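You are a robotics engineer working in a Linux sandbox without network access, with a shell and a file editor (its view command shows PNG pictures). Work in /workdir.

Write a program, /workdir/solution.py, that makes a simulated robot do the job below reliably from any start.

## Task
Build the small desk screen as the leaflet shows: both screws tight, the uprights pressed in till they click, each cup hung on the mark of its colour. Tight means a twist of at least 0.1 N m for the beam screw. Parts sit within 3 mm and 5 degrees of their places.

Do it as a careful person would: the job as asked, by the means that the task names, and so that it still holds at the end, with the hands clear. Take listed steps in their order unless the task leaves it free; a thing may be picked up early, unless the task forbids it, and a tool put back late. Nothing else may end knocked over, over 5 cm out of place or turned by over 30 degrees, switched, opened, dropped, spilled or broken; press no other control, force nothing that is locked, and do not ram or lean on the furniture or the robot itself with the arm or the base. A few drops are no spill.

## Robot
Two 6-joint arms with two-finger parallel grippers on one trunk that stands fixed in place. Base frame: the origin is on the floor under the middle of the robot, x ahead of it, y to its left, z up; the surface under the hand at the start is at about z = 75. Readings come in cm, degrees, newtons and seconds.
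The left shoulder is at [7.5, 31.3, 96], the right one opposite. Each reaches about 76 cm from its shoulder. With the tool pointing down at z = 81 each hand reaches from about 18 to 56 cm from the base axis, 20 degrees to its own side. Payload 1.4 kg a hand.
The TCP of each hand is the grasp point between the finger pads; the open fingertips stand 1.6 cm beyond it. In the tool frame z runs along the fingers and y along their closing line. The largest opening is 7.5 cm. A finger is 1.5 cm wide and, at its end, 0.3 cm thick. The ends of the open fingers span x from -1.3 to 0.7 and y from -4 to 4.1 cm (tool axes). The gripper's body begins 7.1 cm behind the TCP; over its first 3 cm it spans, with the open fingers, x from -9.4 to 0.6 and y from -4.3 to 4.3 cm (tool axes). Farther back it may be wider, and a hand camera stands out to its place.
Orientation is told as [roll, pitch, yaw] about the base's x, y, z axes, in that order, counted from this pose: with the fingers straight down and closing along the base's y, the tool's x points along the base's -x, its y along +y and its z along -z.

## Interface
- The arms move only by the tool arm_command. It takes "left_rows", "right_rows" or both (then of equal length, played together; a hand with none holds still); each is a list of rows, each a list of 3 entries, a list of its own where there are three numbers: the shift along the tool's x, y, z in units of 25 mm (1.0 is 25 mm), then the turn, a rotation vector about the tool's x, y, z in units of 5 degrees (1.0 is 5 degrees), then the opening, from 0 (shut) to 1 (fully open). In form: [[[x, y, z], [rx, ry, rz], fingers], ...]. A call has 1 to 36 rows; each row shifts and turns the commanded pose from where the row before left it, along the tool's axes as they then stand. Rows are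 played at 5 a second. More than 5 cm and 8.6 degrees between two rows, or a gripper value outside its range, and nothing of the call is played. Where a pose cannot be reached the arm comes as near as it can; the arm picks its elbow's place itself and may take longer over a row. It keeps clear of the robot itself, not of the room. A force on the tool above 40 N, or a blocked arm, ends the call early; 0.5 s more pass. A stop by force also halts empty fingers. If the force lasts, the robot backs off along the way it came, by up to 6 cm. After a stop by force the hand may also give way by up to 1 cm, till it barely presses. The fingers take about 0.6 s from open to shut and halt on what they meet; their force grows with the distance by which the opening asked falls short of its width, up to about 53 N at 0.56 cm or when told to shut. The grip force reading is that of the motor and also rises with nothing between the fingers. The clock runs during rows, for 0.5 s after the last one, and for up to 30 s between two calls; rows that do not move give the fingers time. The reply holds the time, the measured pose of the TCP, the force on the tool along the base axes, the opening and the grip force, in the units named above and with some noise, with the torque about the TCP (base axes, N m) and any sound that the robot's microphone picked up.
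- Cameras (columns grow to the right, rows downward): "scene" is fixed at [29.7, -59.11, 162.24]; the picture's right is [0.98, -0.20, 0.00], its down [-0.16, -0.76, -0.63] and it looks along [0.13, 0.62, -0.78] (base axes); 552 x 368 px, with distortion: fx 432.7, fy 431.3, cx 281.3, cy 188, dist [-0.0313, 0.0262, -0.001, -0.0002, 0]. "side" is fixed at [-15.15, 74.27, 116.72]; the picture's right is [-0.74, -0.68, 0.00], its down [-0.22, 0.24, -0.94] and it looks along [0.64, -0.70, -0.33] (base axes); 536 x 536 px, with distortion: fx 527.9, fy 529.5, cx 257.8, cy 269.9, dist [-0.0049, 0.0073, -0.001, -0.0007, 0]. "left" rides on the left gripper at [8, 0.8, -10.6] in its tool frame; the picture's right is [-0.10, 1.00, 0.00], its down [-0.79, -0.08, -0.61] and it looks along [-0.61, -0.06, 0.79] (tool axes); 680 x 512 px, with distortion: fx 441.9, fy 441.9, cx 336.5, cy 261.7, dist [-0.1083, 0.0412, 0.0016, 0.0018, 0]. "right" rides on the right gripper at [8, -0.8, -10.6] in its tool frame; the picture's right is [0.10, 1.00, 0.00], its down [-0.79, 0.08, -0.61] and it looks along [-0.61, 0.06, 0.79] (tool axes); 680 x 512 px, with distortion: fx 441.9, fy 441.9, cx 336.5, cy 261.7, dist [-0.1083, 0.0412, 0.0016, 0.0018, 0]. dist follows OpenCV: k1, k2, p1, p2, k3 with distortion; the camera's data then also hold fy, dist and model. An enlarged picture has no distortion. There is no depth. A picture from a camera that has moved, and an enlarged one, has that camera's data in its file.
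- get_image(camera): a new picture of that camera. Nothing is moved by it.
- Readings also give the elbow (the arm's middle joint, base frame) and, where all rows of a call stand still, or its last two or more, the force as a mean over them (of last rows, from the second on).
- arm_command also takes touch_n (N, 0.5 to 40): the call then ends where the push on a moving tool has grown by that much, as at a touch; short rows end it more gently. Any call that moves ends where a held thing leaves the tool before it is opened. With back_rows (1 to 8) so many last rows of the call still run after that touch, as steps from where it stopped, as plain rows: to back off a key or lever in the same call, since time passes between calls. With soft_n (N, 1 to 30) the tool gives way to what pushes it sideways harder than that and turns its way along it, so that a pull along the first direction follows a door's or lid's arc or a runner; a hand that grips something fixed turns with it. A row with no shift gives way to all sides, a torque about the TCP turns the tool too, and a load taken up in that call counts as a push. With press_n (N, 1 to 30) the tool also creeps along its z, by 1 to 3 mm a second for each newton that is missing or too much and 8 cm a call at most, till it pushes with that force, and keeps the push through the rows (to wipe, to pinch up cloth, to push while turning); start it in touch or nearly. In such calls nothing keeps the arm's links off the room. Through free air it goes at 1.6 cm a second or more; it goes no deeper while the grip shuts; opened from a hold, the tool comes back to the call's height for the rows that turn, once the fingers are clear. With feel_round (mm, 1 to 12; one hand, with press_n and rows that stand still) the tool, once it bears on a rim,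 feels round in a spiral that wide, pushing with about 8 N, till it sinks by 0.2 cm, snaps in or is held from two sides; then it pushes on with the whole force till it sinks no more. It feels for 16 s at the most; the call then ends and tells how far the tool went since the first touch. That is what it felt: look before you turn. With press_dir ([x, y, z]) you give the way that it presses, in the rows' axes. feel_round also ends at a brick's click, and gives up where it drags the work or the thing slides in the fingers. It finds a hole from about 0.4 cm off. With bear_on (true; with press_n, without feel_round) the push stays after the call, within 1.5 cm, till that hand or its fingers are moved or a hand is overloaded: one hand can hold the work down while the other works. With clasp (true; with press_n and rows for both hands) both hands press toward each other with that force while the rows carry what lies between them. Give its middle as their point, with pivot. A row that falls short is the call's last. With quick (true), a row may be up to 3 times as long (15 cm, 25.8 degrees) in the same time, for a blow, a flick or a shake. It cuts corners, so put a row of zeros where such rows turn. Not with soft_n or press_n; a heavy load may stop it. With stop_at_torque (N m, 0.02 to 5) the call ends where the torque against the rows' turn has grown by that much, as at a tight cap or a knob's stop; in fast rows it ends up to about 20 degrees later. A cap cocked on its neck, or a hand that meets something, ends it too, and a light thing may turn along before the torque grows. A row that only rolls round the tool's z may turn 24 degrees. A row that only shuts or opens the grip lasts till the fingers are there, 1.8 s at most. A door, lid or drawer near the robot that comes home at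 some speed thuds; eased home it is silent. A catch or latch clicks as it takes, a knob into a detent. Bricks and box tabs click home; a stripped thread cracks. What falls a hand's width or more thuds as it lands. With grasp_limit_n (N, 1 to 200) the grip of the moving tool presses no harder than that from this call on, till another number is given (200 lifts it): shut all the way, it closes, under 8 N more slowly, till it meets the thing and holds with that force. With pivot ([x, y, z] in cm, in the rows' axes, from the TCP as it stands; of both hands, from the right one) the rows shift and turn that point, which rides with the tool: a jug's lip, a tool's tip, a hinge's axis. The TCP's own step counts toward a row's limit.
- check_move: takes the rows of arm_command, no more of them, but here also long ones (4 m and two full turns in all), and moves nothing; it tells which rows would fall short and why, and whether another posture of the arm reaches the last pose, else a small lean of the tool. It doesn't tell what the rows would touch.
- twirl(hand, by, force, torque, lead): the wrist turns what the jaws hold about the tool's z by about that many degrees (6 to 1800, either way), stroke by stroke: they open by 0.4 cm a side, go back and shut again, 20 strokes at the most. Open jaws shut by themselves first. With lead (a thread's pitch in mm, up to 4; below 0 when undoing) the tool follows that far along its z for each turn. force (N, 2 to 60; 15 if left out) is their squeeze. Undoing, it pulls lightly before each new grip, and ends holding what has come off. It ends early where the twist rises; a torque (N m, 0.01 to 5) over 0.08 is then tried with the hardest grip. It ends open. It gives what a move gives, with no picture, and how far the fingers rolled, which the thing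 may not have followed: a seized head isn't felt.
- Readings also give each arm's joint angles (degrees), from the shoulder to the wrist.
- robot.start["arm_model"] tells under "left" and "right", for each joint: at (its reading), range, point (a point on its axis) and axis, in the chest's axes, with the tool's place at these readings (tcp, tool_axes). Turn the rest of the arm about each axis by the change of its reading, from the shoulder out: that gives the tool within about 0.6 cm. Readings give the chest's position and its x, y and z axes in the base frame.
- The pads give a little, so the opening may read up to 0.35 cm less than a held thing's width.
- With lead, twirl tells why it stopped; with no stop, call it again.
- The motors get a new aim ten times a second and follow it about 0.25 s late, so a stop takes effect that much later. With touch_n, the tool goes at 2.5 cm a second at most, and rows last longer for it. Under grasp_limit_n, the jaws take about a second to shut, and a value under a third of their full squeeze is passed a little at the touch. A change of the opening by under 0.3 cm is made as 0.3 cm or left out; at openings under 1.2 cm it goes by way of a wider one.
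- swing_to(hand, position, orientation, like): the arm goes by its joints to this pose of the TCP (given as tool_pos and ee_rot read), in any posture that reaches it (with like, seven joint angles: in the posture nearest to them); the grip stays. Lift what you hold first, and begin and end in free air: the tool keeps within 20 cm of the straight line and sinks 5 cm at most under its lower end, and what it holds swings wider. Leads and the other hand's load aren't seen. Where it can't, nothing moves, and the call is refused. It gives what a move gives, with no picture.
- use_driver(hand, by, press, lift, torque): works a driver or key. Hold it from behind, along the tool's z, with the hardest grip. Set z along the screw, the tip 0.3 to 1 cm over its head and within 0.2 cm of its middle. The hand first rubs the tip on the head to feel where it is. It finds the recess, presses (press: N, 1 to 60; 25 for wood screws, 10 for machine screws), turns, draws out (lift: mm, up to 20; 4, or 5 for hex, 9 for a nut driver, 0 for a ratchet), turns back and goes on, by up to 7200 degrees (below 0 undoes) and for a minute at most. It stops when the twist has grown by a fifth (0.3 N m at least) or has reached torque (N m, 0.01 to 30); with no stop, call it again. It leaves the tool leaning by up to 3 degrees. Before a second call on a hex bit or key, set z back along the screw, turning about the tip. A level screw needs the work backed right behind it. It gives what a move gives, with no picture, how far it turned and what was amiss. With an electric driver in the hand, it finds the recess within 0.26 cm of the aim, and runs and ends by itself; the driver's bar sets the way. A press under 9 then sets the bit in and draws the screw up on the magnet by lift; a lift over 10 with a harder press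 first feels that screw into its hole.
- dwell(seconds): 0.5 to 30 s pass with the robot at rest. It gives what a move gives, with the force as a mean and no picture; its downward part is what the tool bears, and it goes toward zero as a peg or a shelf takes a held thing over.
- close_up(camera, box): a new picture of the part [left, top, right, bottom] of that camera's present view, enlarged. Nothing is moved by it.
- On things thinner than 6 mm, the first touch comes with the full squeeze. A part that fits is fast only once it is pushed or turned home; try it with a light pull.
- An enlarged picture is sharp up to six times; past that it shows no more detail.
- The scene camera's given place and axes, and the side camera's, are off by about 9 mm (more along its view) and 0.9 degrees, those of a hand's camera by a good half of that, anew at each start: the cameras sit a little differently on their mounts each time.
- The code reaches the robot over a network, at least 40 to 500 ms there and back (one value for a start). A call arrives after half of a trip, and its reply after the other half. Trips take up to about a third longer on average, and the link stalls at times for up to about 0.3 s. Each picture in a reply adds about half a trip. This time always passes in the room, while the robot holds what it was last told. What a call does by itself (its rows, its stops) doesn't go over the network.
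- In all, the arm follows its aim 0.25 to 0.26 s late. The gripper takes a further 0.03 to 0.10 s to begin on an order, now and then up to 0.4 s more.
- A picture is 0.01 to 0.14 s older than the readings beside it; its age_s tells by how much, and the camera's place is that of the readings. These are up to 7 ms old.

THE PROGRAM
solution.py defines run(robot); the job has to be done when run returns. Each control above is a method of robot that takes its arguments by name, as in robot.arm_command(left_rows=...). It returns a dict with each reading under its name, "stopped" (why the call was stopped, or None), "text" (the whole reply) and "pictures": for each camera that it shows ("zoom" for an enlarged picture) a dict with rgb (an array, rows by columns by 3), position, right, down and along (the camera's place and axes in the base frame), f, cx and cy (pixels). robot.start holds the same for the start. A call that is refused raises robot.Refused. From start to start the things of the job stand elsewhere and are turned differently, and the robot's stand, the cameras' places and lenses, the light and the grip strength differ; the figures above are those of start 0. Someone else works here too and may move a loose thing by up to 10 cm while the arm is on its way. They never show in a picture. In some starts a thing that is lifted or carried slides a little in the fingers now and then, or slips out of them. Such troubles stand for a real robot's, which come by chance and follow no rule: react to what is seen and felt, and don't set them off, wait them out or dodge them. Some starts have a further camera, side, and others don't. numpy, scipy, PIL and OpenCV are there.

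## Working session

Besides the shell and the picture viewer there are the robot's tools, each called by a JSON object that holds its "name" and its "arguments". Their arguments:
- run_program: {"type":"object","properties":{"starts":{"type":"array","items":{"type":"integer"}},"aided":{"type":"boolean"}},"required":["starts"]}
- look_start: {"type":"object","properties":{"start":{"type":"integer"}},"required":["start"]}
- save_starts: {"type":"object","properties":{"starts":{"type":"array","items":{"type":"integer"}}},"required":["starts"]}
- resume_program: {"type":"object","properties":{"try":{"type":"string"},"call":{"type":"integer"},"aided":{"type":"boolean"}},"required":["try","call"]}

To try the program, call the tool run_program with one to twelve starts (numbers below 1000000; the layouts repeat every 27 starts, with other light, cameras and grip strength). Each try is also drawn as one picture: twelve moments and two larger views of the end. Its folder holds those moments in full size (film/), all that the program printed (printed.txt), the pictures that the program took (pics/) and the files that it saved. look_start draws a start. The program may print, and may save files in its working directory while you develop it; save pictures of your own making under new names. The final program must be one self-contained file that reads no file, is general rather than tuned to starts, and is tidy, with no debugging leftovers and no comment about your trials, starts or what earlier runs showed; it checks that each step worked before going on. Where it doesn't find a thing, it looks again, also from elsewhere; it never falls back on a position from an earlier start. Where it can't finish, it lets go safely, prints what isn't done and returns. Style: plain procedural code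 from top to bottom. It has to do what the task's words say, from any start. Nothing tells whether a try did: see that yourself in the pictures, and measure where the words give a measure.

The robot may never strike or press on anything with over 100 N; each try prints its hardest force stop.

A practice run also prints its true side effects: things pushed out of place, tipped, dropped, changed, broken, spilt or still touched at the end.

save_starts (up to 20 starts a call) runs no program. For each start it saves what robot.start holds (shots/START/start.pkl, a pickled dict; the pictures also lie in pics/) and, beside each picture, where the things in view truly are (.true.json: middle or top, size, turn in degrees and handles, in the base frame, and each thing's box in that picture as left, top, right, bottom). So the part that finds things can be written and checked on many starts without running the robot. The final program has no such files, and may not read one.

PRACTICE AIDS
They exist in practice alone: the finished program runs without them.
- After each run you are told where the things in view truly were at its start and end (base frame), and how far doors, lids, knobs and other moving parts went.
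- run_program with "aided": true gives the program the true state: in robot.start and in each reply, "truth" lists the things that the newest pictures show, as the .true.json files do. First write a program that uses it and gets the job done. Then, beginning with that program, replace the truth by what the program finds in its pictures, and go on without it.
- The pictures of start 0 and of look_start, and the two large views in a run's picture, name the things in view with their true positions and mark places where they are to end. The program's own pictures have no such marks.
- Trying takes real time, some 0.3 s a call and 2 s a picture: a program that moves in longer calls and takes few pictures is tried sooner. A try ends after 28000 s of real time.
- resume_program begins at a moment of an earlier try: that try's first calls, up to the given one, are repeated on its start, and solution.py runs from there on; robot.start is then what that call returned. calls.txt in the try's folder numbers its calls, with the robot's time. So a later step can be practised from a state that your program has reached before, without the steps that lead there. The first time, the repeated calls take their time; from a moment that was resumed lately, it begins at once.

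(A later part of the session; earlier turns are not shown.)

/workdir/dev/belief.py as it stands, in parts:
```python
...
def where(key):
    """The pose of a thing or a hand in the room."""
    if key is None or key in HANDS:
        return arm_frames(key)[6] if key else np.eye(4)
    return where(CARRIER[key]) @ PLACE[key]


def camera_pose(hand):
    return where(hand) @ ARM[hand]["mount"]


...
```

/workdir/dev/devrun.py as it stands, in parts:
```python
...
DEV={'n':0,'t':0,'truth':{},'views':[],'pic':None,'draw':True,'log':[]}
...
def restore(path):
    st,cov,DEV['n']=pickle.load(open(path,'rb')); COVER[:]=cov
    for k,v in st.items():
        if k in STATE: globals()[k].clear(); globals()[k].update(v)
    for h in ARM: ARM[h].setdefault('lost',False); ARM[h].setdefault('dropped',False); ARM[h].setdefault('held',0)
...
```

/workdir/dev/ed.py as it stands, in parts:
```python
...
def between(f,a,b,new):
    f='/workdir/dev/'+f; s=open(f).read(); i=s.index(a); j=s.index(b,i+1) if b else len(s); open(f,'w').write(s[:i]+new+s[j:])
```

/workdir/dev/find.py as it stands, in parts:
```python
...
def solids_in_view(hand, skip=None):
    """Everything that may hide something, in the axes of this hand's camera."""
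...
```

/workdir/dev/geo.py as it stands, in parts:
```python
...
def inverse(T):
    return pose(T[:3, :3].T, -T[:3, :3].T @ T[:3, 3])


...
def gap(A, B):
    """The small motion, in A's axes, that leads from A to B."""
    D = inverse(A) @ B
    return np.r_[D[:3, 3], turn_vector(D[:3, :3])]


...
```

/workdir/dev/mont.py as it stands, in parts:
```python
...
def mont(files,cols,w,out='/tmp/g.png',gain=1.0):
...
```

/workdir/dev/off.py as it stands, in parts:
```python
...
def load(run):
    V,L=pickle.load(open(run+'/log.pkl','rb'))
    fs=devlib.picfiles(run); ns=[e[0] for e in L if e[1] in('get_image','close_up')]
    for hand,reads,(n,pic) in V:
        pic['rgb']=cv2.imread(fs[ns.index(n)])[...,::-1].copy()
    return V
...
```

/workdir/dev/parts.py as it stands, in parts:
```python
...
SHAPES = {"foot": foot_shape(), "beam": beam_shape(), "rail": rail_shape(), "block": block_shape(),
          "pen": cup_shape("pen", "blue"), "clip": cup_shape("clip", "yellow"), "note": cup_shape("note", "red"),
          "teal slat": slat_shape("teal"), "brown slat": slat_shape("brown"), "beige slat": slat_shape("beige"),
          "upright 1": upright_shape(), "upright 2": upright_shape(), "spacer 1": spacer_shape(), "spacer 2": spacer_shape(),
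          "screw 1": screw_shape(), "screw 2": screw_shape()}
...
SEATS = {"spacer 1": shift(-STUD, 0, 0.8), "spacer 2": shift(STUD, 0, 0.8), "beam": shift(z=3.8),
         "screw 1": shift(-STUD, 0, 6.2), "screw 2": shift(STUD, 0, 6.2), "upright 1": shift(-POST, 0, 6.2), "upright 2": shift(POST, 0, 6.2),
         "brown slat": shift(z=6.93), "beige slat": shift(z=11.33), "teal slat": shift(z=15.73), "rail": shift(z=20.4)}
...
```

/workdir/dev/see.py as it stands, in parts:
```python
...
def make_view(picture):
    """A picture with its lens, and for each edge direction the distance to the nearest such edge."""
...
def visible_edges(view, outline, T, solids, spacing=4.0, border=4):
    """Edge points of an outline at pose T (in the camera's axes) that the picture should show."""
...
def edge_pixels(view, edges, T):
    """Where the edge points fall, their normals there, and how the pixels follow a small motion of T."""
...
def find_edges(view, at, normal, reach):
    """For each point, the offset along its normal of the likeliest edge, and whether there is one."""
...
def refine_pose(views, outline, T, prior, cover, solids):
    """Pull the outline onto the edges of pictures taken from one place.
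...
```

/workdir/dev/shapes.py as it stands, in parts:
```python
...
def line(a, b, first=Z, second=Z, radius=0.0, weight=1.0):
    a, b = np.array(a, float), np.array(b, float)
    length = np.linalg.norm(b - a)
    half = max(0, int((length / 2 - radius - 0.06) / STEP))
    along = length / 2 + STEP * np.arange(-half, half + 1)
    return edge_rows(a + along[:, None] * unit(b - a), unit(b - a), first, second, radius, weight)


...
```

```bash
cd /workdir/dev; W=140 ./tv 035_start5 "travel\|  dip\|LOWER\|SLIPPED\|viewpoint\|likely\|discover\|track" | sed -n '/===== brown slat/,$p' | awk '/watch/{w++; if(w>4)next} !/watch|settle/{w=0} /settle/{if(w>4)next} {print}' | head -100; grep -h REPLY /workdir/runs/035_start*/trace.txt | cut -d' ' -f3- | cut -c1-150 | sed 's/[0-9.]\+/#/g' | sort | uniq -c | sort -rn | head -20
```

```text
===== brown slat
  grasp left brown slat merit -0.44 2.25 2.63 at [-4.00 0.00 2.60] lean 25.00 1.20
  grasp right brown slat merit -51.62 8.00 -31.30 at [-6.00 0.00 2.53] lean 40.00 1.20
  is there brown slat 1.00
  is there brown slat 0.94
   settle left [-0.22 0.57 0.90 -0.41 -0.34 -0.76] 11
  gripped brown slat 0.80 1.20 [0.27 -0.44 -0.95 -0.02 0.43 0.65]
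  in hand brown slat [-0.13 0.42 -0.93 2.89 -0.45 0.53] 0.80
REPLY 1242 arm_command left hand out of reach, approached as far as the arm can: row 18 (row 18: joint 4 at its end (1 is at the shoulder); 
  watch left brown slat 0.71 [-8.22 -7.79 13.86 17.05 -8.97 77.79]
  watch right brown slat 0.90 [-8.28 -8.24 13.67 15.82 -10.25 77.34]
REPLY 1251 arm_command left hand out of reach, approached as far as the arm can: row 6 (row 6: joint 4 at its end (1 is at the shoulder); sh
REPLY 1252 arm_command left hand out of reach, approached as far as the arm can: row 9 (row 9: joint 4 at its end (1 is at the shoulder); sh
   settle left [0.89 -17.56 1.61 38.16 -20.13 159.83] 3
REPLY 1255 arm_command left hand out of reach, approached as far as the arm can: row 4 (row 4: joint 6 at its end (1 is at the shoulder); sh
   settle left [-2.91 -16.79 4.37 36.18 -11.62 138.93] 1
REPLY 1256 arm_command left hand out of reach, approached as far as the arm can: row 1 (row 1: joint 6 at its end (1 is at the shoulder); sh
   settle left [-3.03 -16.68 4.53 36.12 -11.35 138.35] 1
REPLY 1257 arm_command left hand out of reach, approached as far as the arm can: row 1 (row 1: joint 6 at its end (1 is at the shoulder); sh
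   settle left [-3.39 -16.17 5.53 37.06 -10.27 137.06] 1
REPLY 1258 arm_command left hand out of reach, approached as far as the arm can: row 1 (row 1: joint 6 at its end (1 is at the shoulder); sh
   settle left [-3.82 -15.58 6.70 37.90 -9.08 135.56] 1
REPLY 1259 arm_command left hand out of reach, approached as far as the arm can: row 1 (row 1: joint 6 at its end (1 is at the shoulder); sh
   settle left [-3.42 -15.22 7.84 39.03 -8.16 134.96] 1
REPLY 1260 arm_command left hand out of reach, approached as far as the arm can: row 1 (row 1: joint 6 at its end (1 is at the shoulder); sh
   settle left [-2.46 -4.92 3.43 45.11 -32.35 123.52] 7
  watch left brown slat 0.76 [-1.01 -4.37 10.28 -44.87 32.50 -123.60]
  watch right brown slat 0.62 [-1.32 -3.69 9.24 -29.53 36.14 -131.68]
   settle left [0.90 9.65 6.93 44.97 -75.65 110.00] 15
  watch left brown slat 0.82 [-7.00 7.20 21.62 -45.49 74.75 -108.78]
  watch right brown slat 0.70 [-7.96 6.31 21.73 -44.37 75.69 -109.75]
   settle left [4.65 22.17 19.10 60.01 -109.87 71.42] 15
REPLY 1308 arm_command left hand out of reach, approached as far as the arm can: row 1 (row 1: joint 4 at its end (1 is at the shoulder); sh
   settle left [9.27 25.29 23.32 61.16 -118.50 53.30] 1
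REPLY 1309 arm_command left hand out of reach, approached as far as the arm can: row 1 (row 1: joint 4 at its end (1 is at the shoulder); sh
   settle left [14.72 23.37 18.65 50.77 -118.41 56.16] 3
REPLY 1312 arm_command left hand out of reach, approached as far as the arm can: row 1 (row 1: joint 4 at its end (1 is at the shoulder); sh
   settle left [26.77 12.85 8.67 23.94 -115.28 57.93] 5
  watch left brown slat 0.51 [8.46 12.26 41.88 -23.94 115.28 -57.93]
  watch right brown slat 0.00 [8.48 12.26 41.88 -23.91 115.30 -57.98]
   settle left [26.80 12.86 8.62 23.91 -115.30 57.98] 1
REPLY 1319 arm_command left hand out of reach, approached as far as the arm can: row 1 (row 1: the arm would meet the other arm; short by 0.
   settle left [27.43 12.15 8.31 21.73 -115.29 57.62] 1
REPLY 1320 arm_command left hand out of reach, approached as far as the arm can: row 1 (row 1: the arm would meet the other arm; short by 2.
   settle left [27.66 12.00 8.27 21.13 -115.34 57.39] 1
REPLY 1321 arm_command left hand out of reach, approached as far as the arm can: row 1 (row 1: the arm would meet the other arm; short by 2.
   settle left [27.67 12.01 8.28 21.13 -115.34 57.39] 1
REPLY 1322 arm_command left hand out of reach, approached as far as the arm can: row 1 (row 1: the arm would meet the other arm; short by 2.
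   settle left [27.70 11.99 8.27 21.07 -115.32 57.33] 1
REPLY 1323 arm_command left hand out of reach, approached as far as the arm can: row 1 (row 1: the arm would meet the other arm; short by 2.
   settle left [27.65 11.92 8.15 21.14 -115.14 57.43] 1
REPLY 1324 arm_command left hand out of reach, approached as far as the arm can: row 1 (row 1: the arm would meet the other arm; short by 2.
   settle left [27.69 11.73 8.05 20.86 -114.95 57.33] 1
REPLY 1325 arm_command left hand out of reach, approached as far as the arm can: row 1 (row 1: the arm would meet the other arm; short by 2.
   settle left [27.70 11.68 8.04 20.80 -114.94 57.32] 1
REPLY 1326 arm_command left hand out of reach, approached as far as the arm can: row 1 (row 1: the arm would meet the other arm; short by 3.
   settle left [27.70 11.68 8.04 20.79 -114.94 57.32] 1
REPLY 1327 arm_command left hand out of reach, approached as far as the arm can: row 1 (row 1: the arm would meet the other arm; short by 3.
   settle left [27.70 11.68 8.04 20.79 -114.94 57.32] 1
REPLY 1328 arm_command left hand out of reach, approached as far as the arm can: row 1 (row 1: the arm would meet the other arm; short by 3.
   settle left [27.72 11.67 8.05 20.78 -114.94 57.29] 1
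REPLY 1329 arm_command left hand out of reach, approached as far as the arm can: row 1 (row 1: the arm would meet the other arm; short by 3.
   settle left [27.72 11.65 8.04 20.76 -114.92 57.28] 1
REPLY 1330 arm_command left hand out of reach, approached as far as the arm can: row 1 (row 1: the arm would meet the other arm; short by 3.
   settle left [27.72 11.65 8.04 20.76 -114.92 57.28] 1
REPLY 1331 arm_command left hand out of reach, approached as far as the arm can: row 1 (row 1: the arm would meet the other arm; short by 4.
   settle left [27.72 11.65 8.04 20.76 -114.92 57.29] 1
REPLY 1332 arm_command left hand out of reach, approached as far as the arm can: row 1 (row 1: the arm would meet the other arm; short by 3.
   settle left [27.72 11.65 8.04 20.76 -114.92 57.29] 1
  watch left brown slat 0.51 [9.09 12.35 41.84 -20.75 114.93 -57.29]
  watch right brown slat 0.00 [9.11 12.34 41.84 -20.73 114.94 -57.32]
REPLY 1335 arm_command left hand out of reach, approached as far as the arm can: row 1 (row 1: the arm would meet the other arm; short by 3.
REPLY 1336 arm_command left hand out of reach, approached as far as the arm can: row 1 (row 1: the arm would meet the other arm; short by 1.
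REPLY 1337 arm_command left hand out of reach, approached as far as the arm can: row 1 (row 1: the arm would meet the other arm; short by 2.
REPLY 1338 arm_command left hand out of reach, approached as far as the arm can: row 1 (row 1: the arm would meet the other arm; short by 2.
REPLY 1339 arm_command left hand out of reach, approached as far as the arm can: row 1 (row 1: the arm would meet the other arm; short by 3.
  watch left brown slat 0.52 [9.11 12.37 41.79 -20.63 114.87 -57.29]
  watch right brown slat 0.00 [9.12 12.37 41.79 -20.61 114.88 -57.32]
ENTER brown slat 0 False [9.12 12.37 41.79 -20.61 114.88 -57.32]
   settle left [27.75 11.56 8.00 20.61 -114.88 57.32] 1
REPLY 1342 arm_command left hand out of reach, approached as far as the arm can: row 4 (row 4: joint 4 at its end (1 is at the shoulder); sh
   settle left [32.02 14.00 7.31 11.52 -114.69 50.61] 1
REPLY 1343 arm_command left hand out of reach, approached as far as the arm can: row 1 (row 1: joint 4 at its end (1 is at the shoulder); sh
   settle left [33.13 12.93 6.18 8.06 -113.96 50.45] 1
REPLY 1344 arm_command left hand out of reach, approached as far as the arm can: row 1 (row 1: joint 4 at its end (1 is at the shoulder); sh
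   settle left [34.45 10.93 4.23 3.57 -112.54 50.52] 1
REPLY 1345 arm_command left hand out of reach, approached as far as the arm can: row 2 (row 2: joint 4 at its end (1 is at the shoulder); sh
   settle left [33.87 -15.64 -6.34 -24.62 -98.73 51.63] 4
REPLY 1349 arm_command the left forearm leant on something, up to 61 N | hardest press of base, trunk or arm so far: 60 N | stopped in row 7
STOPPED left stopped in row 7 (left hand): the arm was blocked (forearm on the robot's body); the commanded pose is now the measured one
   settle left [33.18 -21.96 -7.87 -33.55 -94.04 46.74] 1
REPLY 1350 arm_command the left forearm leant on something, up to 12 N | hardest press of base, trunk or arm so far: 60 N
   settle left [32.34 -22.42 -8.02 -33.92 -93.34 46.76] 1
REPLY 1351 arm_command hardest press of base, trunk or arm so far: 60 N
   settle left [31.57 -22.66 -8.20 -34.36 -92.56 46.97] 1
REPLY 1352 arm_command hardest press of base, trunk or arm so far: 60 N
   settle left [30.68 -22.78 -8.35 -34.70 -91.84 47.17] 1
REPLY 1353 arm_command hardest press of base, trunk or arm so far: 60 N
   settle left [30.10 -22.79 -8.59 -34.82 -91.17 47.24] 1
REPLY 1354 arm_command hardest press of base, trunk or arm so far: 60 N
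    367 arm_command left hand out of reach, approached as far as the arm can: row # (row #: the arm would meet the other arm; short by # cm and # degrees)
    214 arm_command hardest press of base, trunk or arm so far: # N
     23 swing_to hardest press of base, trunk or arm so far: # N
     22 arm_command stopped in row # (left hand): the held thing left the tool; the commanded pose is now the measured one
     16 arm_command left hand out of reach, approached as far as the arm can: row # (row #: joint # at its end (# is at the shoulder); short by # cm and #
      7 arm_command left hand out of reach, approached as far as the arm can: row # (row #: joint #, # at its end (# is at the shoulder); short by # cm and 
      6 arm_command stopped in row # (right hand): the arm was blocked; the commanded pose is now the measured one
      6 arm_command heard: snap
      2 arm_command the right forearm leant on something, up to # N | hardest press of base, trunk or arm so far: # N
      2 arm_command heard: thud
      1 arm_command the left forearm leant on something, up to # N | hardest press of base, trunk or arm so far: # N | stopped in row # (left hand): the arm
      1 arm_command the left forearm leant on something, up to # N | hardest press of base, trunk or arm so far: # N
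      1 arm_command stopped in row # (right hand): the force on the tool passed its limit at # N (the readings are from after the stop); the commanded pose i
      1 arm_command stopped in row # (left hand): the force on the tool passed its limit at # N (the readings are from after the stop); the commanded pose is
      1 arm_command stopped in row # (left hand): the force on the tool passed its limit at # N (the readings are from after the stop); the commanded pose i
```

```bash
cd /workdir/runs/035_start5; sed -n '/===== brown slat/,/REPLY 1251/p' trace.txt | grep -v "follow\|pulse" | cut -c1-420 | head -40; grep -h "out of reach" ../035_start[12346]/trace.txt | cut -c1-260 | head
```

```text
===== brown slat
  grasp left brown slat merit -0.44 2.25 2.63 at [-4.00 0.00 2.60] lean 25.00 1.20
  grasp right brown slat merit -51.62 8.00 -31.30 at [-6.00 0.00 2.53] lean 40.00 1.20
  travel left [16.98 19.98 114.17 54.17 -25.89 76.37] corners 2
  track left 15 miss [0.01 -0.06 0.14 -0.27 -0.42 0.02]
  SHOW 1222 left 1 t 1820.10
  is there brown slat 1.00
  track left 10 miss [-0.02 -0.02 0.10 0.14 -0.19 -0.20]
  SHOW 1224 left 1 t 1823.80
  is there brown slat 0.94
  track left 7 miss [0.27 -1.12 -0.37 0.95 0.22 0.10]
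   settle left [-0.18 0.29 0.76 -0.53 0.13 0.02]
   settle left [-0.19 0.34 0.78 -0.60 0.14 -0.01]
   settle left [-0.19 0.40 0.81 -0.66 0.15 -0.03]
   settle left [-0.18 0.44 0.81 -0.64 0.15 -0.13]
   settle left [-0.20 0.46 0.83 -0.63 -0.09 -0.25]
   settle left [-0.26 0.60 0.87 -0.74 -0.27 -0.29]
   settle left [-0.28 0.54 0.89 -0.53 -0.30 -0.20]
   settle left [-0.26 0.56 0.87 -0.52 -0.31 -0.20]
   settle left [-0.25 0.64 0.87 -0.59 -0.29 -0.33]
   settle left [-0.26 0.54 0.89 -0.35 -0.33 -0.57]
   settle left [-0.22 0.57 0.90 -0.41 -0.34 -0.76]
  gripped brown slat 0.80 1.20 [0.27 -0.44 -0.95 -0.02 0.43 0.65]
  track left 5 miss [0.09 0.26 -0.42 0.27 -0.02 -0.03] brown slat [0.00 -0.20 -0.11 0.10 -0.27 0.01]
  track left 6 miss [0.02 0.56 -0.70 0.19 -0.00 -0.05] brown slat [0.00 -0.20 -0.12 0.10 -0.27 0.01]
  SHOW 1240 left 1 t 1843.70
  in hand brown slat [-0.13 0.42 -0.93 2.89 -0.45 0.53] 0.80
  travel left [-49.52 34.46 57.97 91.01 22.64 -94.38] corners 4
REPLY 1242 arm_command left hand out of reach, approached as far as the arm can: row 18 (row 18: joint 4 at its end (1 is at the shoulder); short by 0.8 cm and 4.0 degrees)
  track left 63 miss [19.84 -7.55 15.74 -3.80 -15.74 59.20] brown slat [0.00 -0.25 -0.16 0.10 0.08 0.00]
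  viewpoint right [37.26 2.46 96.88] 16 [25.97 -26.59 111.77] 1.57 0.90
  travel right [-19.27 6.71 130.28 69.84 72.57 -46.76] corners 2
  track right 16 miss [0.09 0.51 0.06 -0.15 -0.87 -0.23]
  SHOW 1248 left 1 t 1867.50
  watch left brown slat 0.71 [-8.22 -7.79 13.86 17.05 -8.97 77.79] sd [0.21 0.14 0.16 1.85 1.61 0.29]
  SHOW 1249 right 2 t 1867.50
  watch right brown slat 0.90 [-8.28 -8.24 13.67 15.82 -10.25 77.34] sd [0.07 0.08 0.04 1.06 0.18 0.22]
REPLY 1251 arm_command left hand out of reach, approached as far as the arm can: row 6 (row 6: joint 4 at its end (1 is at the shoulder); short by 0.4 cm and 1.0 degrees)
```

```bash
cd /workdir/runs; for s in 1 2 3 4 5 6; do echo "-- $s $(grep -c SLIPPED 035_start$s/trace.txt)"; grep -h SLIPPED 035_start$s/trace.txt | awk '{print $2,$3}' | sed 's/ 0\..*//' | uniq -c | paste -sd' '; done; sed -n '/===== spacer 1/,/entered_spacer 1/p' 035_start2/trace.txt | grep "SLIPPED\|watch\|SHOW\|follow.*spacer 1" | sed 's/ sd .*//' | cut -c1-110 | head -50
```

```text
-- 1 19
     11 spacer 1       1 spacer 2       1 screw 1       1 upright 1       5 brown slat
-- 2 50
     33 spacer 1      11 spacer 2       1 beam       1 upright 2       4 brown slat
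-- 3 6
      6 spacer 1
-- 4 21
     13 spacer 2       8 screw 2
-- 5 16
      2 spacer 2       7 brown slat       7 beige slat
-- 6 11
      1 pen       8 spacer 1       2 spacer 2
   follow left spacer 1 66 0.98 9.70 [-0.01 0.31 -0.34 0.37 0.15 0.16] 
  SHOW 221 left 1 t 465.10
   follow left spacer 1 92 0.87 1.82 [-0.11 -0.00 -0.09 -0.03 0.04 -0.02] 
  SHOW 223 left 1 t 468.40
   follow left spacer 1 82 0.87 0.52 [0.03 0.03 0.02 0.94 -0.23 0.02] 
  SHOW 238 left 1 t 491.70
   follow left spacer 1 258 0.97 3.12 [-0.07 -0.06 0.05 -0.73 -0.29 -0.12] 
  SHOW 245 left 2 t 514.30
  watch left spacer 1 0.97 [0.05 -0.04 6.19 -0.58 -0.02 -0.06]
  SLIPPED spacer 1 0.55 6.41 0.93 [0.49 0.10 0.20 0.30 -2.00 -1.51]
   follow right spacer 1 271 0.93 1.09 [0.49 0.10 0.20 0.30 -2.00 -1.51] 
  SHOW 247 right 2 t 514.30
  watch right spacer 1 0.93 [0.54 0.06 6.38 -0.27 -2.04 -1.57]
  SLIPPED spacer 1 0.86 30.77 0.99 [-0.51 -0.12 -0.18 -0.41 2.00 0.27]
   follow left spacer 1 261 0.99 0.96 [-0.51 -0.12 -0.18 -0.41 2.00 0.27] 
  SHOW 264 left 2 t 536.90
  watch left spacer 1 0.99 [-0.52 -0.15 4.03 -0.54 1.91 0.06]
  SLIPPED spacer 1 0.70 16.61 0.90 [0.49 0.13 0.16 -0.10 -1.22 -0.92]
   follow right spacer 1 277 0.90 0.94 [0.49 0.13 0.16 -0.10 -1.22 -0.92] 
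  SHOW 266 right 2 t 536.90
  watch right spacer 1 0.90 [-0.02 -0.02 4.17 -0.65 0.68 -0.86]
   follow left spacer 1 257 0.80 16.63 [-0.16 -0.02 -0.20 0.18 0.87 -1.56] 
  SHOW 269 left 2 t 541.00
  watch left spacer 1 0.80 [-0.21 0.08 4.02 -0.10 1.63 -2.50]
  SLIPPED spacer 1 0.72 1.69 0.94 [0.25 0.07 0.22 0.19 -1.88 -1.05]
   follow right spacer 1 283 0.94 0.61 [0.25 0.07 0.22 0.19 -1.88 -1.05] 
  SHOW 271 right 2 t 541.00
  watch right spacer 1 0.94 [0.05 0.14 4.22 0.03 -0.26 -3.63]
  SLIPPED spacer 1 0.78 26.90 0.99 [-0.59 -0.20 -0.15 -0.21 2.23 0.43]
   follow left spacer 1 258 0.99 1.32 [-0.59 -0.20 -0.15 -0.21 2.23 0.43] 
  SHOW 287 left 2 t 560.90
  watch left spacer 1 0.99 [-0.89 -0.06 4.08 0.15 2.07 -2.98]
  SLIPPED spacer 1 0.46 7.61 0.93 [0.50 0.18 0.18 0.11 -2.23 -0.68]
   follow right spacer 1 277 0.93 1.14 [0.50 0.18 0.18 0.11 -2.23 -0.68] 
  SHOW 289 right 2 t 560.90
  watch right spacer 1 0.93 [-0.37 0.09 4.25 0.20 -0.16 -3.67]
  SLIPPED spacer 1 0.84 27.70 0.99 [-0.50 -0.18 -0.16 -0.11 2.22 0.43]
   follow left spacer 1 258 0.99 1.09 [-0.50 -0.18 -0.16 -0.11 2.22 0.43] 
  SHOW 294 left 2 t 567.40
  watch left spacer 1 0.99 [-0.54 -0.11 4.07 -0.12 2.12 -3.92]
  SLIPPED spacer 1 0.52 14.44 0.94 [0.57 0.20 0.17 0.30 -2.16 -0.88]
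   follow right spacer 1 285 0.94 1.26 [0.57 0.20 0.17 0.30 -2.16 -0.88] 
  SHOW 296 right 2 t 567.40
  watch right spacer 1 0.94 [0.05 0.05 4.22 0.09 -0.04 -4.79]
  SLIPPED spacer 1 0.76 28.31 1.00 [-0.58 -0.22 -0.15 -0.26 2.15 0.38]
   follow left spacer 1 258 1.00 1.23 [-0.58 -0.22 -0.15 -0.26 2.15 0.38] 
  SHOW 312 left 2 t 587.10
  watch left spacer 1 1.00 [-0.77 -0.15 4.07 -0.27 2.14 -3.75]
  SLIPPED spacer 1 0.69 12.19 0.92 [0.49 0.16 0.19 -0.19 -2.13 -0.30]
   follow right spacer 1 272 0.92 1.35 [0.49 0.16 0.19 -0.19 -2.13 -0.30] 
```

```bash
cd /workdir/runs; sed -n '/===== spacer 1/,/SHOW 271/p' 035_start2/trace.txt | grep -v "settle\|pulse" | sed 's/ sd .*//' | cut -c1-130 | tail -42; cd 035_start2;  python3 -c "
import sys; sys.path.insert(0,'/workdir/dev')
import mont
mont.mont(['ov_0245_left.jpg','ov_0247_right.jpg','ov_0264_left.jpg','ov_0267_right.jpg'],2,680)"
```

```text
  SHOW 223 left 1 t 468.40
  is there spacer 1 0.87
  track left 5 miss [-0.11 -0.77 -0.21 0.42 -0.02 -0.11]
  gripped spacer 1 4.95 5.20 [0.16 -0.00 0.09 -0.18 0.00 0.15]
  track left 5 miss [-0.04 1.17 0.12 -0.20 0.02 0.01] spacer 1 [0.00 -0.46 -0.28 -0.52 0.05 0.01]
  track left 6 miss [0.02 0.99 0.49 -0.17 -0.02 -0.01] spacer 1 [0.00 -0.46 -0.28 -0.50 0.06 0.01]
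   follow left spacer 1 82 0.87 0.52 [0.03 0.03 0.02 0.94 -0.23 0.02] 
  SHOW 238 left 1 t 491.70
  in hand spacer 1 [0.06 -0.01 0.20 0.75 -0.09 -0.00] 4.95
  travel left [-16.18 51.10 66.68 71.55 -45.26 -101.59] corners 4
  track left 40 miss [-0.20 -0.47 0.43 -0.34 -0.04 0.59] spacer 1 [0.00 -0.30 -0.16 0.10 -0.33 0.00]
  viewpoint right [45.97 8.90 80.09] 1 [35.85 -3.53 97.36] 0.91 1.00
  travel right [23.40 37.47 110.00 6.13 49.47 -94.90] corners 3
  track right 29 miss [-0.10 -0.36 -0.10 0.68 -0.57 0.48]
   follow left foot 379 0.86 8.85 [0.25 0.01 0.12 -0.26 -0.31 -0.04] 
   follow left spacer 1 258 0.97 3.12 [-0.07 -0.06 0.05 -0.73 -0.29 -0.12] 
  SHOW 245 left 2 t 514.30
  watch left spacer 1 0.97 [0.05 -0.04 6.19 -0.58 -0.02 -0.06]
   follow right foot 269 0.84 3.73 [-0.14 -0.02 0.00 0.03 0.21 -0.02] 
  SLIPPED spacer 1 0.55 6.41 0.93 [0.49 0.10 0.20 0.30 -2.00 -1.51]
   follow right spacer 1 271 0.93 1.09 [0.49 0.10 0.20 0.30 -2.00 -1.51] 
  SHOW 247 right 2 t 514.30
  watch right spacer 1 0.93 [0.54 0.06 6.38 -0.27 -2.04 -1.57]
  track left 6 miss [-0.03 0.50 -0.27 0.66 -0.18 -0.20] spacer 1 [0.00 -0.30 -0.16 0.08 -0.33 0.00]
   follow left foot 259 0.90 3.11 [0.13 0.04 0.02 -0.02 -0.03 -0.16] 
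  SLIPPED spacer 1 0.86 30.77 0.99 [-0.51 -0.12 -0.18 -0.41 2.00 0.27]
   follow left spacer 1 261 0.99 0.96 [-0.51 -0.12 -0.18 -0.41 2.00 0.27] 
  SHOW 264 left 2 t 536.90
  watch left spacer 1 0.99 [-0.52 -0.15 4.03 -0.54 1.91 0.06]
   follow right foot 253 0.82 1.86 [-0.00 0.04 -0.04 0.05 -0.00 -0.05] 
  SLIPPED spacer 1 0.70 16.61 0.90 [0.49 0.13 0.16 -0.10 -1.22 -0.92]
   follow right spacer 1 277 0.90 0.94 [0.49 0.13 0.16 -0.10 -1.22 -0.92] 
  SHOW 266 right 2 t 536.90
  watch right spacer 1 0.90 [-0.02 -0.02 4.17 -0.65 0.68 -0.86]
   follow left foot 257 0.88 4.76 [-0.02 -0.06 -0.06 -0.16 0.10 -0.02] 
   follow left spacer 1 257 0.80 16.63 [-0.16 -0.02 -0.20 0.18 0.87 -1.56] 
  SHOW 269 left 2 t 541.00
  watch left spacer 1 0.80 [-0.21 0.08 4.02 -0.10 1.63 -2.50]
   follow right foot 247 0.74 1.47 [-0.01 -0.01 -0.01 0.04 0.06 0.06] 
  SLIPPED spacer 1 0.72 1.69 0.94 [0.25 0.07 0.22 0.19 -1.88 -1.05]
   follow right spacer 1 283 0.94 0.61 [0.25 0.07 0.22 0.19 -1.88 -1.05] 
  SHOW 271 right 2 t 541.00
```

View /tmp/g.png

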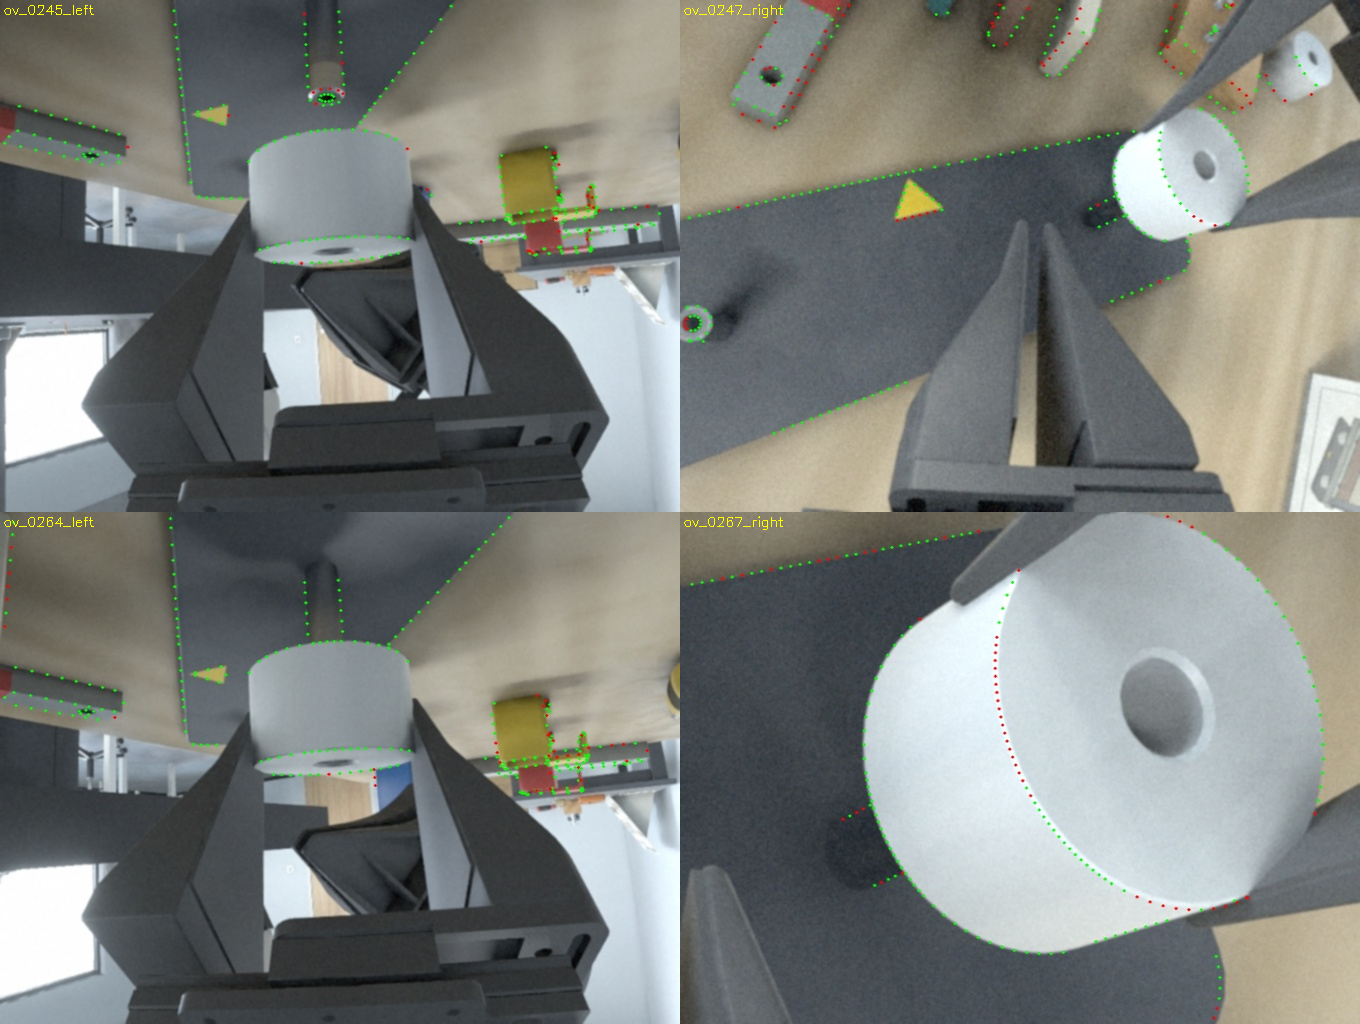

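```bash
cd /workdir/dev; cat > offl.py <<'E'
from devrun import *
import json,glob,mont
np.set_printoptions(precision=2,suppress=True,linewidth=190)
def pic(run,n):
    f=glob.glob(f'/workdir/runs/{run}/pics/{n:03d}_*.json')[0]; p=json.load(open(f)); p['rgb']=cv2.imread(f[:-4]+'png')[...,::-1]; return p
def lastpics(run,call,k=4):
    ns=sorted(int(f.split('/')[-1].split('_')[0]) for f in glob.glob(f'/workdir/runs/{run}/pics/*.json'))
    return [n for n in ns if n<=call][-k:]
def cp(run,tag): restore(f'/workdir/runs/{run}/cp_{tag}.pkl'); return DEV['n']
def draw(view,items):
    im=view['smooth']; im=(255*(np.clip(im/np.percentile(im,99.5),0,1))**0.7).astype(np.uint8)[...,::-1].copy()
    for o,T,sol in items:
        e=visible_edges(view,o,T,sol,spacing=7)
        if len(e['local'])==0: continue
        at,n,_,_=edge_pixels(view,e,T); off,there,_=find_edges(view,at,n,3)
        for p,q,o_,ok in zip(at,n,off,there):
            cv2.circle(im,(int(p[0]*8),int(p[1]*8)),7,(0,255,0) if ok else (0,0,255),-1,cv2.LINE_AA,3)
            if ok: r=p+q*o_*10; cv2.line(im,(int(p[0]*8),int(p[1]*8)),(int(r[0]*8),int(r[1]*8)),(0,255,255),1,cv2.LINE_AA,3)
    return im
E
cat > t16.py <<'E'
from offl import *
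run='035_start2'; n=cp(run,'entered_spacer 1'); ns=lastpics(run,n); print(n,ns)
ims=[]
for hand,(a,b) in (('left',ns[:2]),('right',ns[2:])):
    P=[pic(run,a),pic(run,b)]; print({k:v for k,v in P[0].items() if k!='rgb'}); print({k:v for k,v in P[1].items() if k!='rgb'})
    views=[make_view(p) for p in P]; R={}
    for name in ('foot','spacer 1'):
        T0=inverse(camera_pose(hand))@where(name); T=T0; sol=solids_in_view(hand,name); cov=np.diag([1,1,1,3,3,3.])**2
        for _ in range(4): T,M,_,share,c=refine_pose(views,SHAPES[name],T,T,cov,sol)
        print(hand,name,share,c,gap(T0,T),np.sqrt(np.diag(np.linalg.inv(M+np.linalg.inv(cov))))); R[name]=(SHAPES[name],T,sol)
    print('  rel',gap(R['foot'][1]@SEATS['spacer 1'],R['spacer 1'][1]))
    ims+=[draw(v,R.values()) for v in views]
mont.mont(ims,2,680)
E
python3 t16.py
```

```text
436 [432, 433, 434, 435]
{'position': [52.28, 21.17, 84.64], 'right': [0.8872, -0.4554, 0.0744], 'down': [-0.1294, -0.0907, 0.9875], 'along': [-0.443, -0.8857, -0.1395], 'f': 441.9, 'cx': 336.5, 'cy': 261.7, 'fy': 441.9, 'dist': [-0.1083, 0.0412, 0.0016, 0.0018, 0], 'model': 'radial', 'age_s': 0.037}
{'position': [52.28, 21.18, 84.64], 'right': [0.8872, -0.4553, 0.0741], 'down': [-0.1292, -0.0908, 0.9875], 'along': [-0.4429, -0.8857, -0.1395], 'f': 1046.7, 'cx': 359.6, 'cy': 478.4, 'age_s': 0.025}
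left foot 0.4202898550704334 245 [ 0.23  0.02 -0.07 -0.58  0.02 -0.09] [0.07 0.01 0.03 0.34 0.17 0.07]
left spacer 1 0.35613207547001824 256 [-0.22  0.04  0.05  0.72  2.18  0.01] [0.2  0.11 0.03 0.43 0.35 3.  ]
  rel [-0.24 -0.02  3.75  0.78  1.36 -3.59]
{'position': [35.37, -3.51, 98.19], 'right': [0.8105, 0.3647, 0.4584], 'down': [0.4803, -0.8616, -0.1639], 'along': [0.3352, 0.353, -0.8735], 'f': 441.9, 'cx': 336.5, 'cy': 261.7, 'fy': 441.9, 'dist': [-0.1083, 0.0412, 0.0016, 0.0018, 0], 'model': 'radial', 'age_s': 0.041}
{'position': [35.37, -3.51, 98.19], 'right': [0.8105, 0.3647, 0.4584], 'down': [0.4804, -0.8616, -0.1639], 'along': [0.3352, 0.353, -0.8735], 'f': 1615.2, 'cx': -97.0, 'cy': 487.8, 'age_s': 0.049}
right foot 0.7519379844926952 229 [-0.01 -0.02  0.01  0.26  0.19  0.08] [0.01 0.01 0.03 0.23 0.13 0.05]
right spacer 1 0.3127753303950979 271 [-0.16 -0.13 -0.21 -1.7  -0.4   0.37] [0.1  0.03 0.13 0.81 1.31 2.62]
  rel [ 0.04 -0.07  3.39 -2.55 -1.33 -3.4 ]
```

View /tmp/g.png

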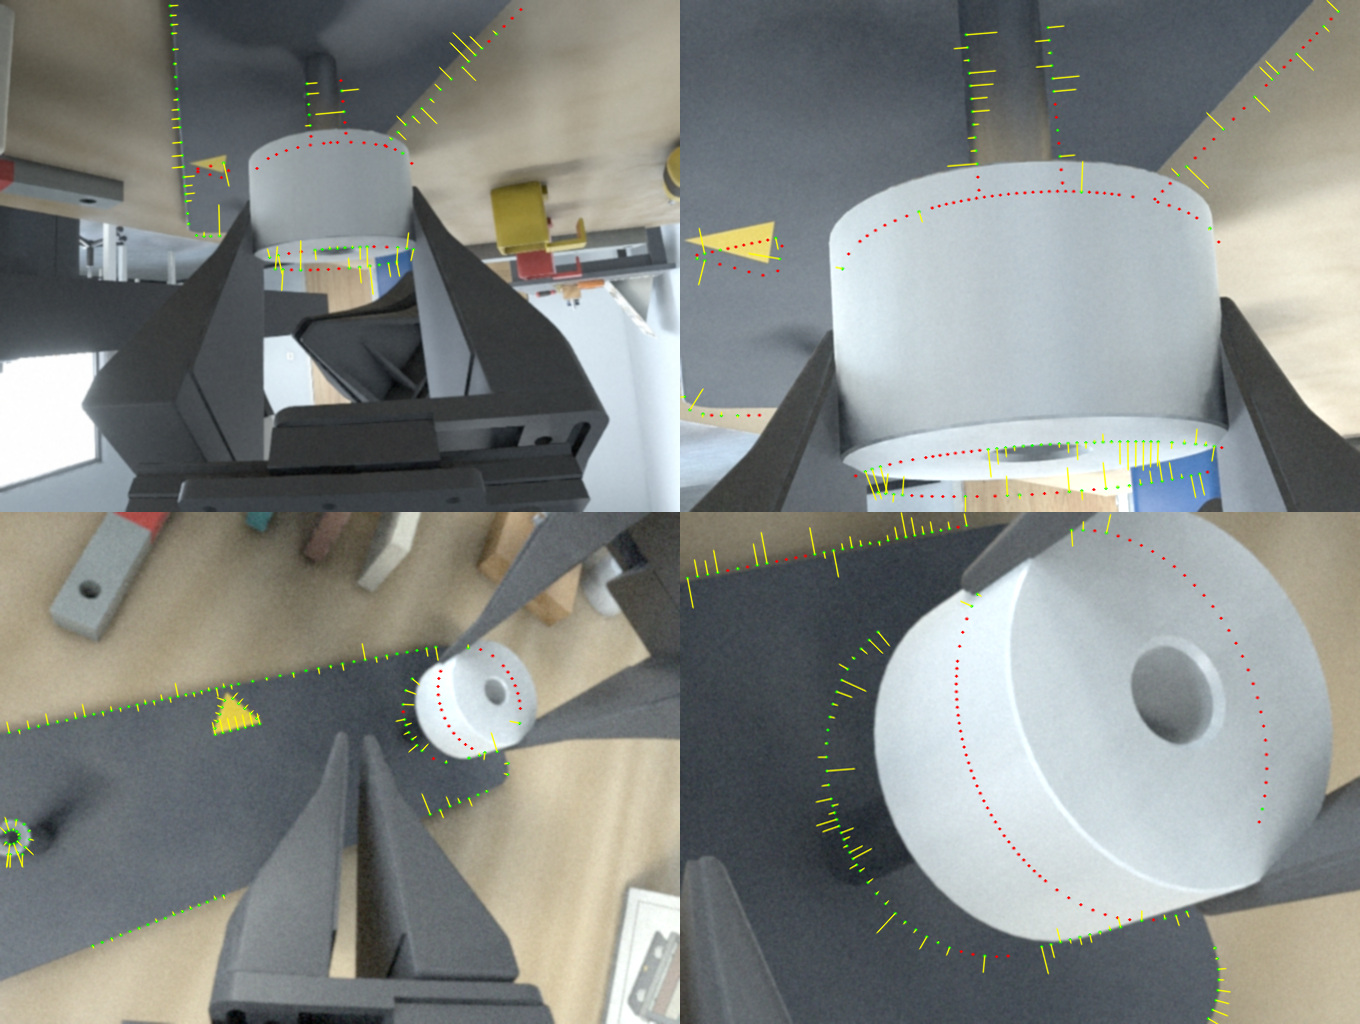

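```bash
cd /workdir/runs/035_start2; ls pics | grep png | grep "^4[2-4]" | tr '\n' ' '; ls ov_04[2-4]* | tr '\n' ' '; sed -n '430,440p' calls.txt | cut -c1-100; ls pics | grep png | sort -n | tail -2; tail -1 calls.txt | cut -c1-100; tail -1 trace.txt;  ls pics | grep png | sort -n | head -30 | tr '\n' ' '; ls ov_00* | head -14 | tr '\n' ' '
```

```text
426_left.png 427_zoom.png 428_right.png 429_zoom.png 432_left.png 433_zoom.png 434_right.png 435_zoom.png 439_left.png 440_zoom.png 441_right.png 442_zoom.png ov_0420_right.jpg ov_0421_right.jpg ov_0425_left.jpg ov_0426_left.jpg ov_0427_right.jpg ov_0428_right.jpg ov_0433_left.jpg ov_0434_left.jpg ov_0435_right.jpg ov_0436_right.jpg ov_0440_left.jpg ov_0441_left.jpg ov_0442_right.jpg ov_0443_right.jpg ov_0449_left.jpg 430 713.5 s arm_command
431 714.9 s arm_command
432 716.3 s arm_command
433 716.6 s get_image
434 717.1 s close_up
435 718.1 s get_image
436 718.6 s close_up
437 722.0 s arm_command
438 724.4 s arm_command
439 726.2 s arm_command
440 726.5 s get_image
1610_left.png
1611_right.png
1543 2640.7 s get_image
END calls 1543 t 2639.50 cpu 209.61
000_left.png 000_right.png 000_scene.png 000_side.png 004_left.png 008_right.png 013_left.png 017_right.png 021_left.png 025_right.png 029_left.png 033_right.png 037_left.png 041_left.png 049_right.png 052_right.png 062_right.png 068_right.png 074_right.png 081_left.png 083_left.png 099_left.png 104_left.png 110_left.png 116_right.png 118_right.png 133_right.png 136_right.png 142_right.png 145_right.png ov_0011_left.jpg ov_0014_right.jpg ov_0017_left.jpg ov_0020_right.jpg ov_0023_left.jpg ov_0026_right.jpg ov_0029_left.jpg ov_0032_left.jpg ov_0038_right.jpg ov_0040_right.jpg ov_0048_right.jpg ov_0053_right.jpg ov_0058_right.jpg ov_0063_left.jpg 
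```

```bash
cd /workdir/dev; python3 - <<'E'
import ed
ed.between('offl.py','def pic(run,n):','def cp(run,tag)','''def picmap(run):
    calls=[int(l.split()[0]) for l in open(f'/workdir/runs/{run}/calls.txt') if 'get_image' in l or 'close_up' in l]
    fs=sorted((f for f in glob.glob(f'/workdir/runs/{run}/pics/*.json') if '/000_' not in f and 'true' not in f),key=lambda f:int(f.split('/')[-1].split('_')[0]))
    return dict(zip(calls[::-1],fs[::-1]))
def pic(run,n):
    f=picmap(run)[n]; p=json.load(open(f)); p['rgb']=cv2.imread(f[:-4]+'png')[...,::-1]; return p
def lastpics(run,call,k=4): return sorted(n for n in picmap(run) if n<=call)[-k:]
''')
E
cat ed.py; sed -i 's/; print({k:v for k,v in P\[0\].*$//' t16.py; python3 t16.py
```

```text
def sub(f,a,b,n=1):
    f='/workdir/dev/'+f; s=open(f).read(); assert a in s,(f,a); open(f,'w').write(s.replace(a,b) if n==0 else s.replace(a,b,n))
def between(f,a,b,new):
    f='/workdir/dev/'+f; s=open(f).read(); i=s.index(a); j=s.index(b,i+1) if b else len(s); open(f,'w').write(s[:i]+new+s[j:])
436 [433, 434, 435, 436]
left foot 0.8888888888845948 246 [-0.02 -0.02  0.01 -0.14  0.09 -0.06] [0.04 0.01 0.01 0.14 0.06 0.07]
left spacer 1 0.34204275534279316 254 [-0.32 -0.1   0.05 -1.49  1.78  0.01] [0.18 0.12 0.03 0.51 0.37 3.  ]
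  rel [-0.1  -0.08  3.66 -1.88  0.95 -3.64]
right foot 0.8392297357777017 233 [ 0.    0.    0.    0.13 -0.14 -0.06] [0.01 0.01 0.03 0.24 0.14 0.05]
right spacer 1 0.9168704156434383 248 [ 0.01 -0.01  0.    0.63 -0.11 -1.06] [0.05 0.02 0.04 0.39 0.27 2.87]
  rel [ 0.23 -0.01  3.66 -0.09 -0.79 -4.68]
```

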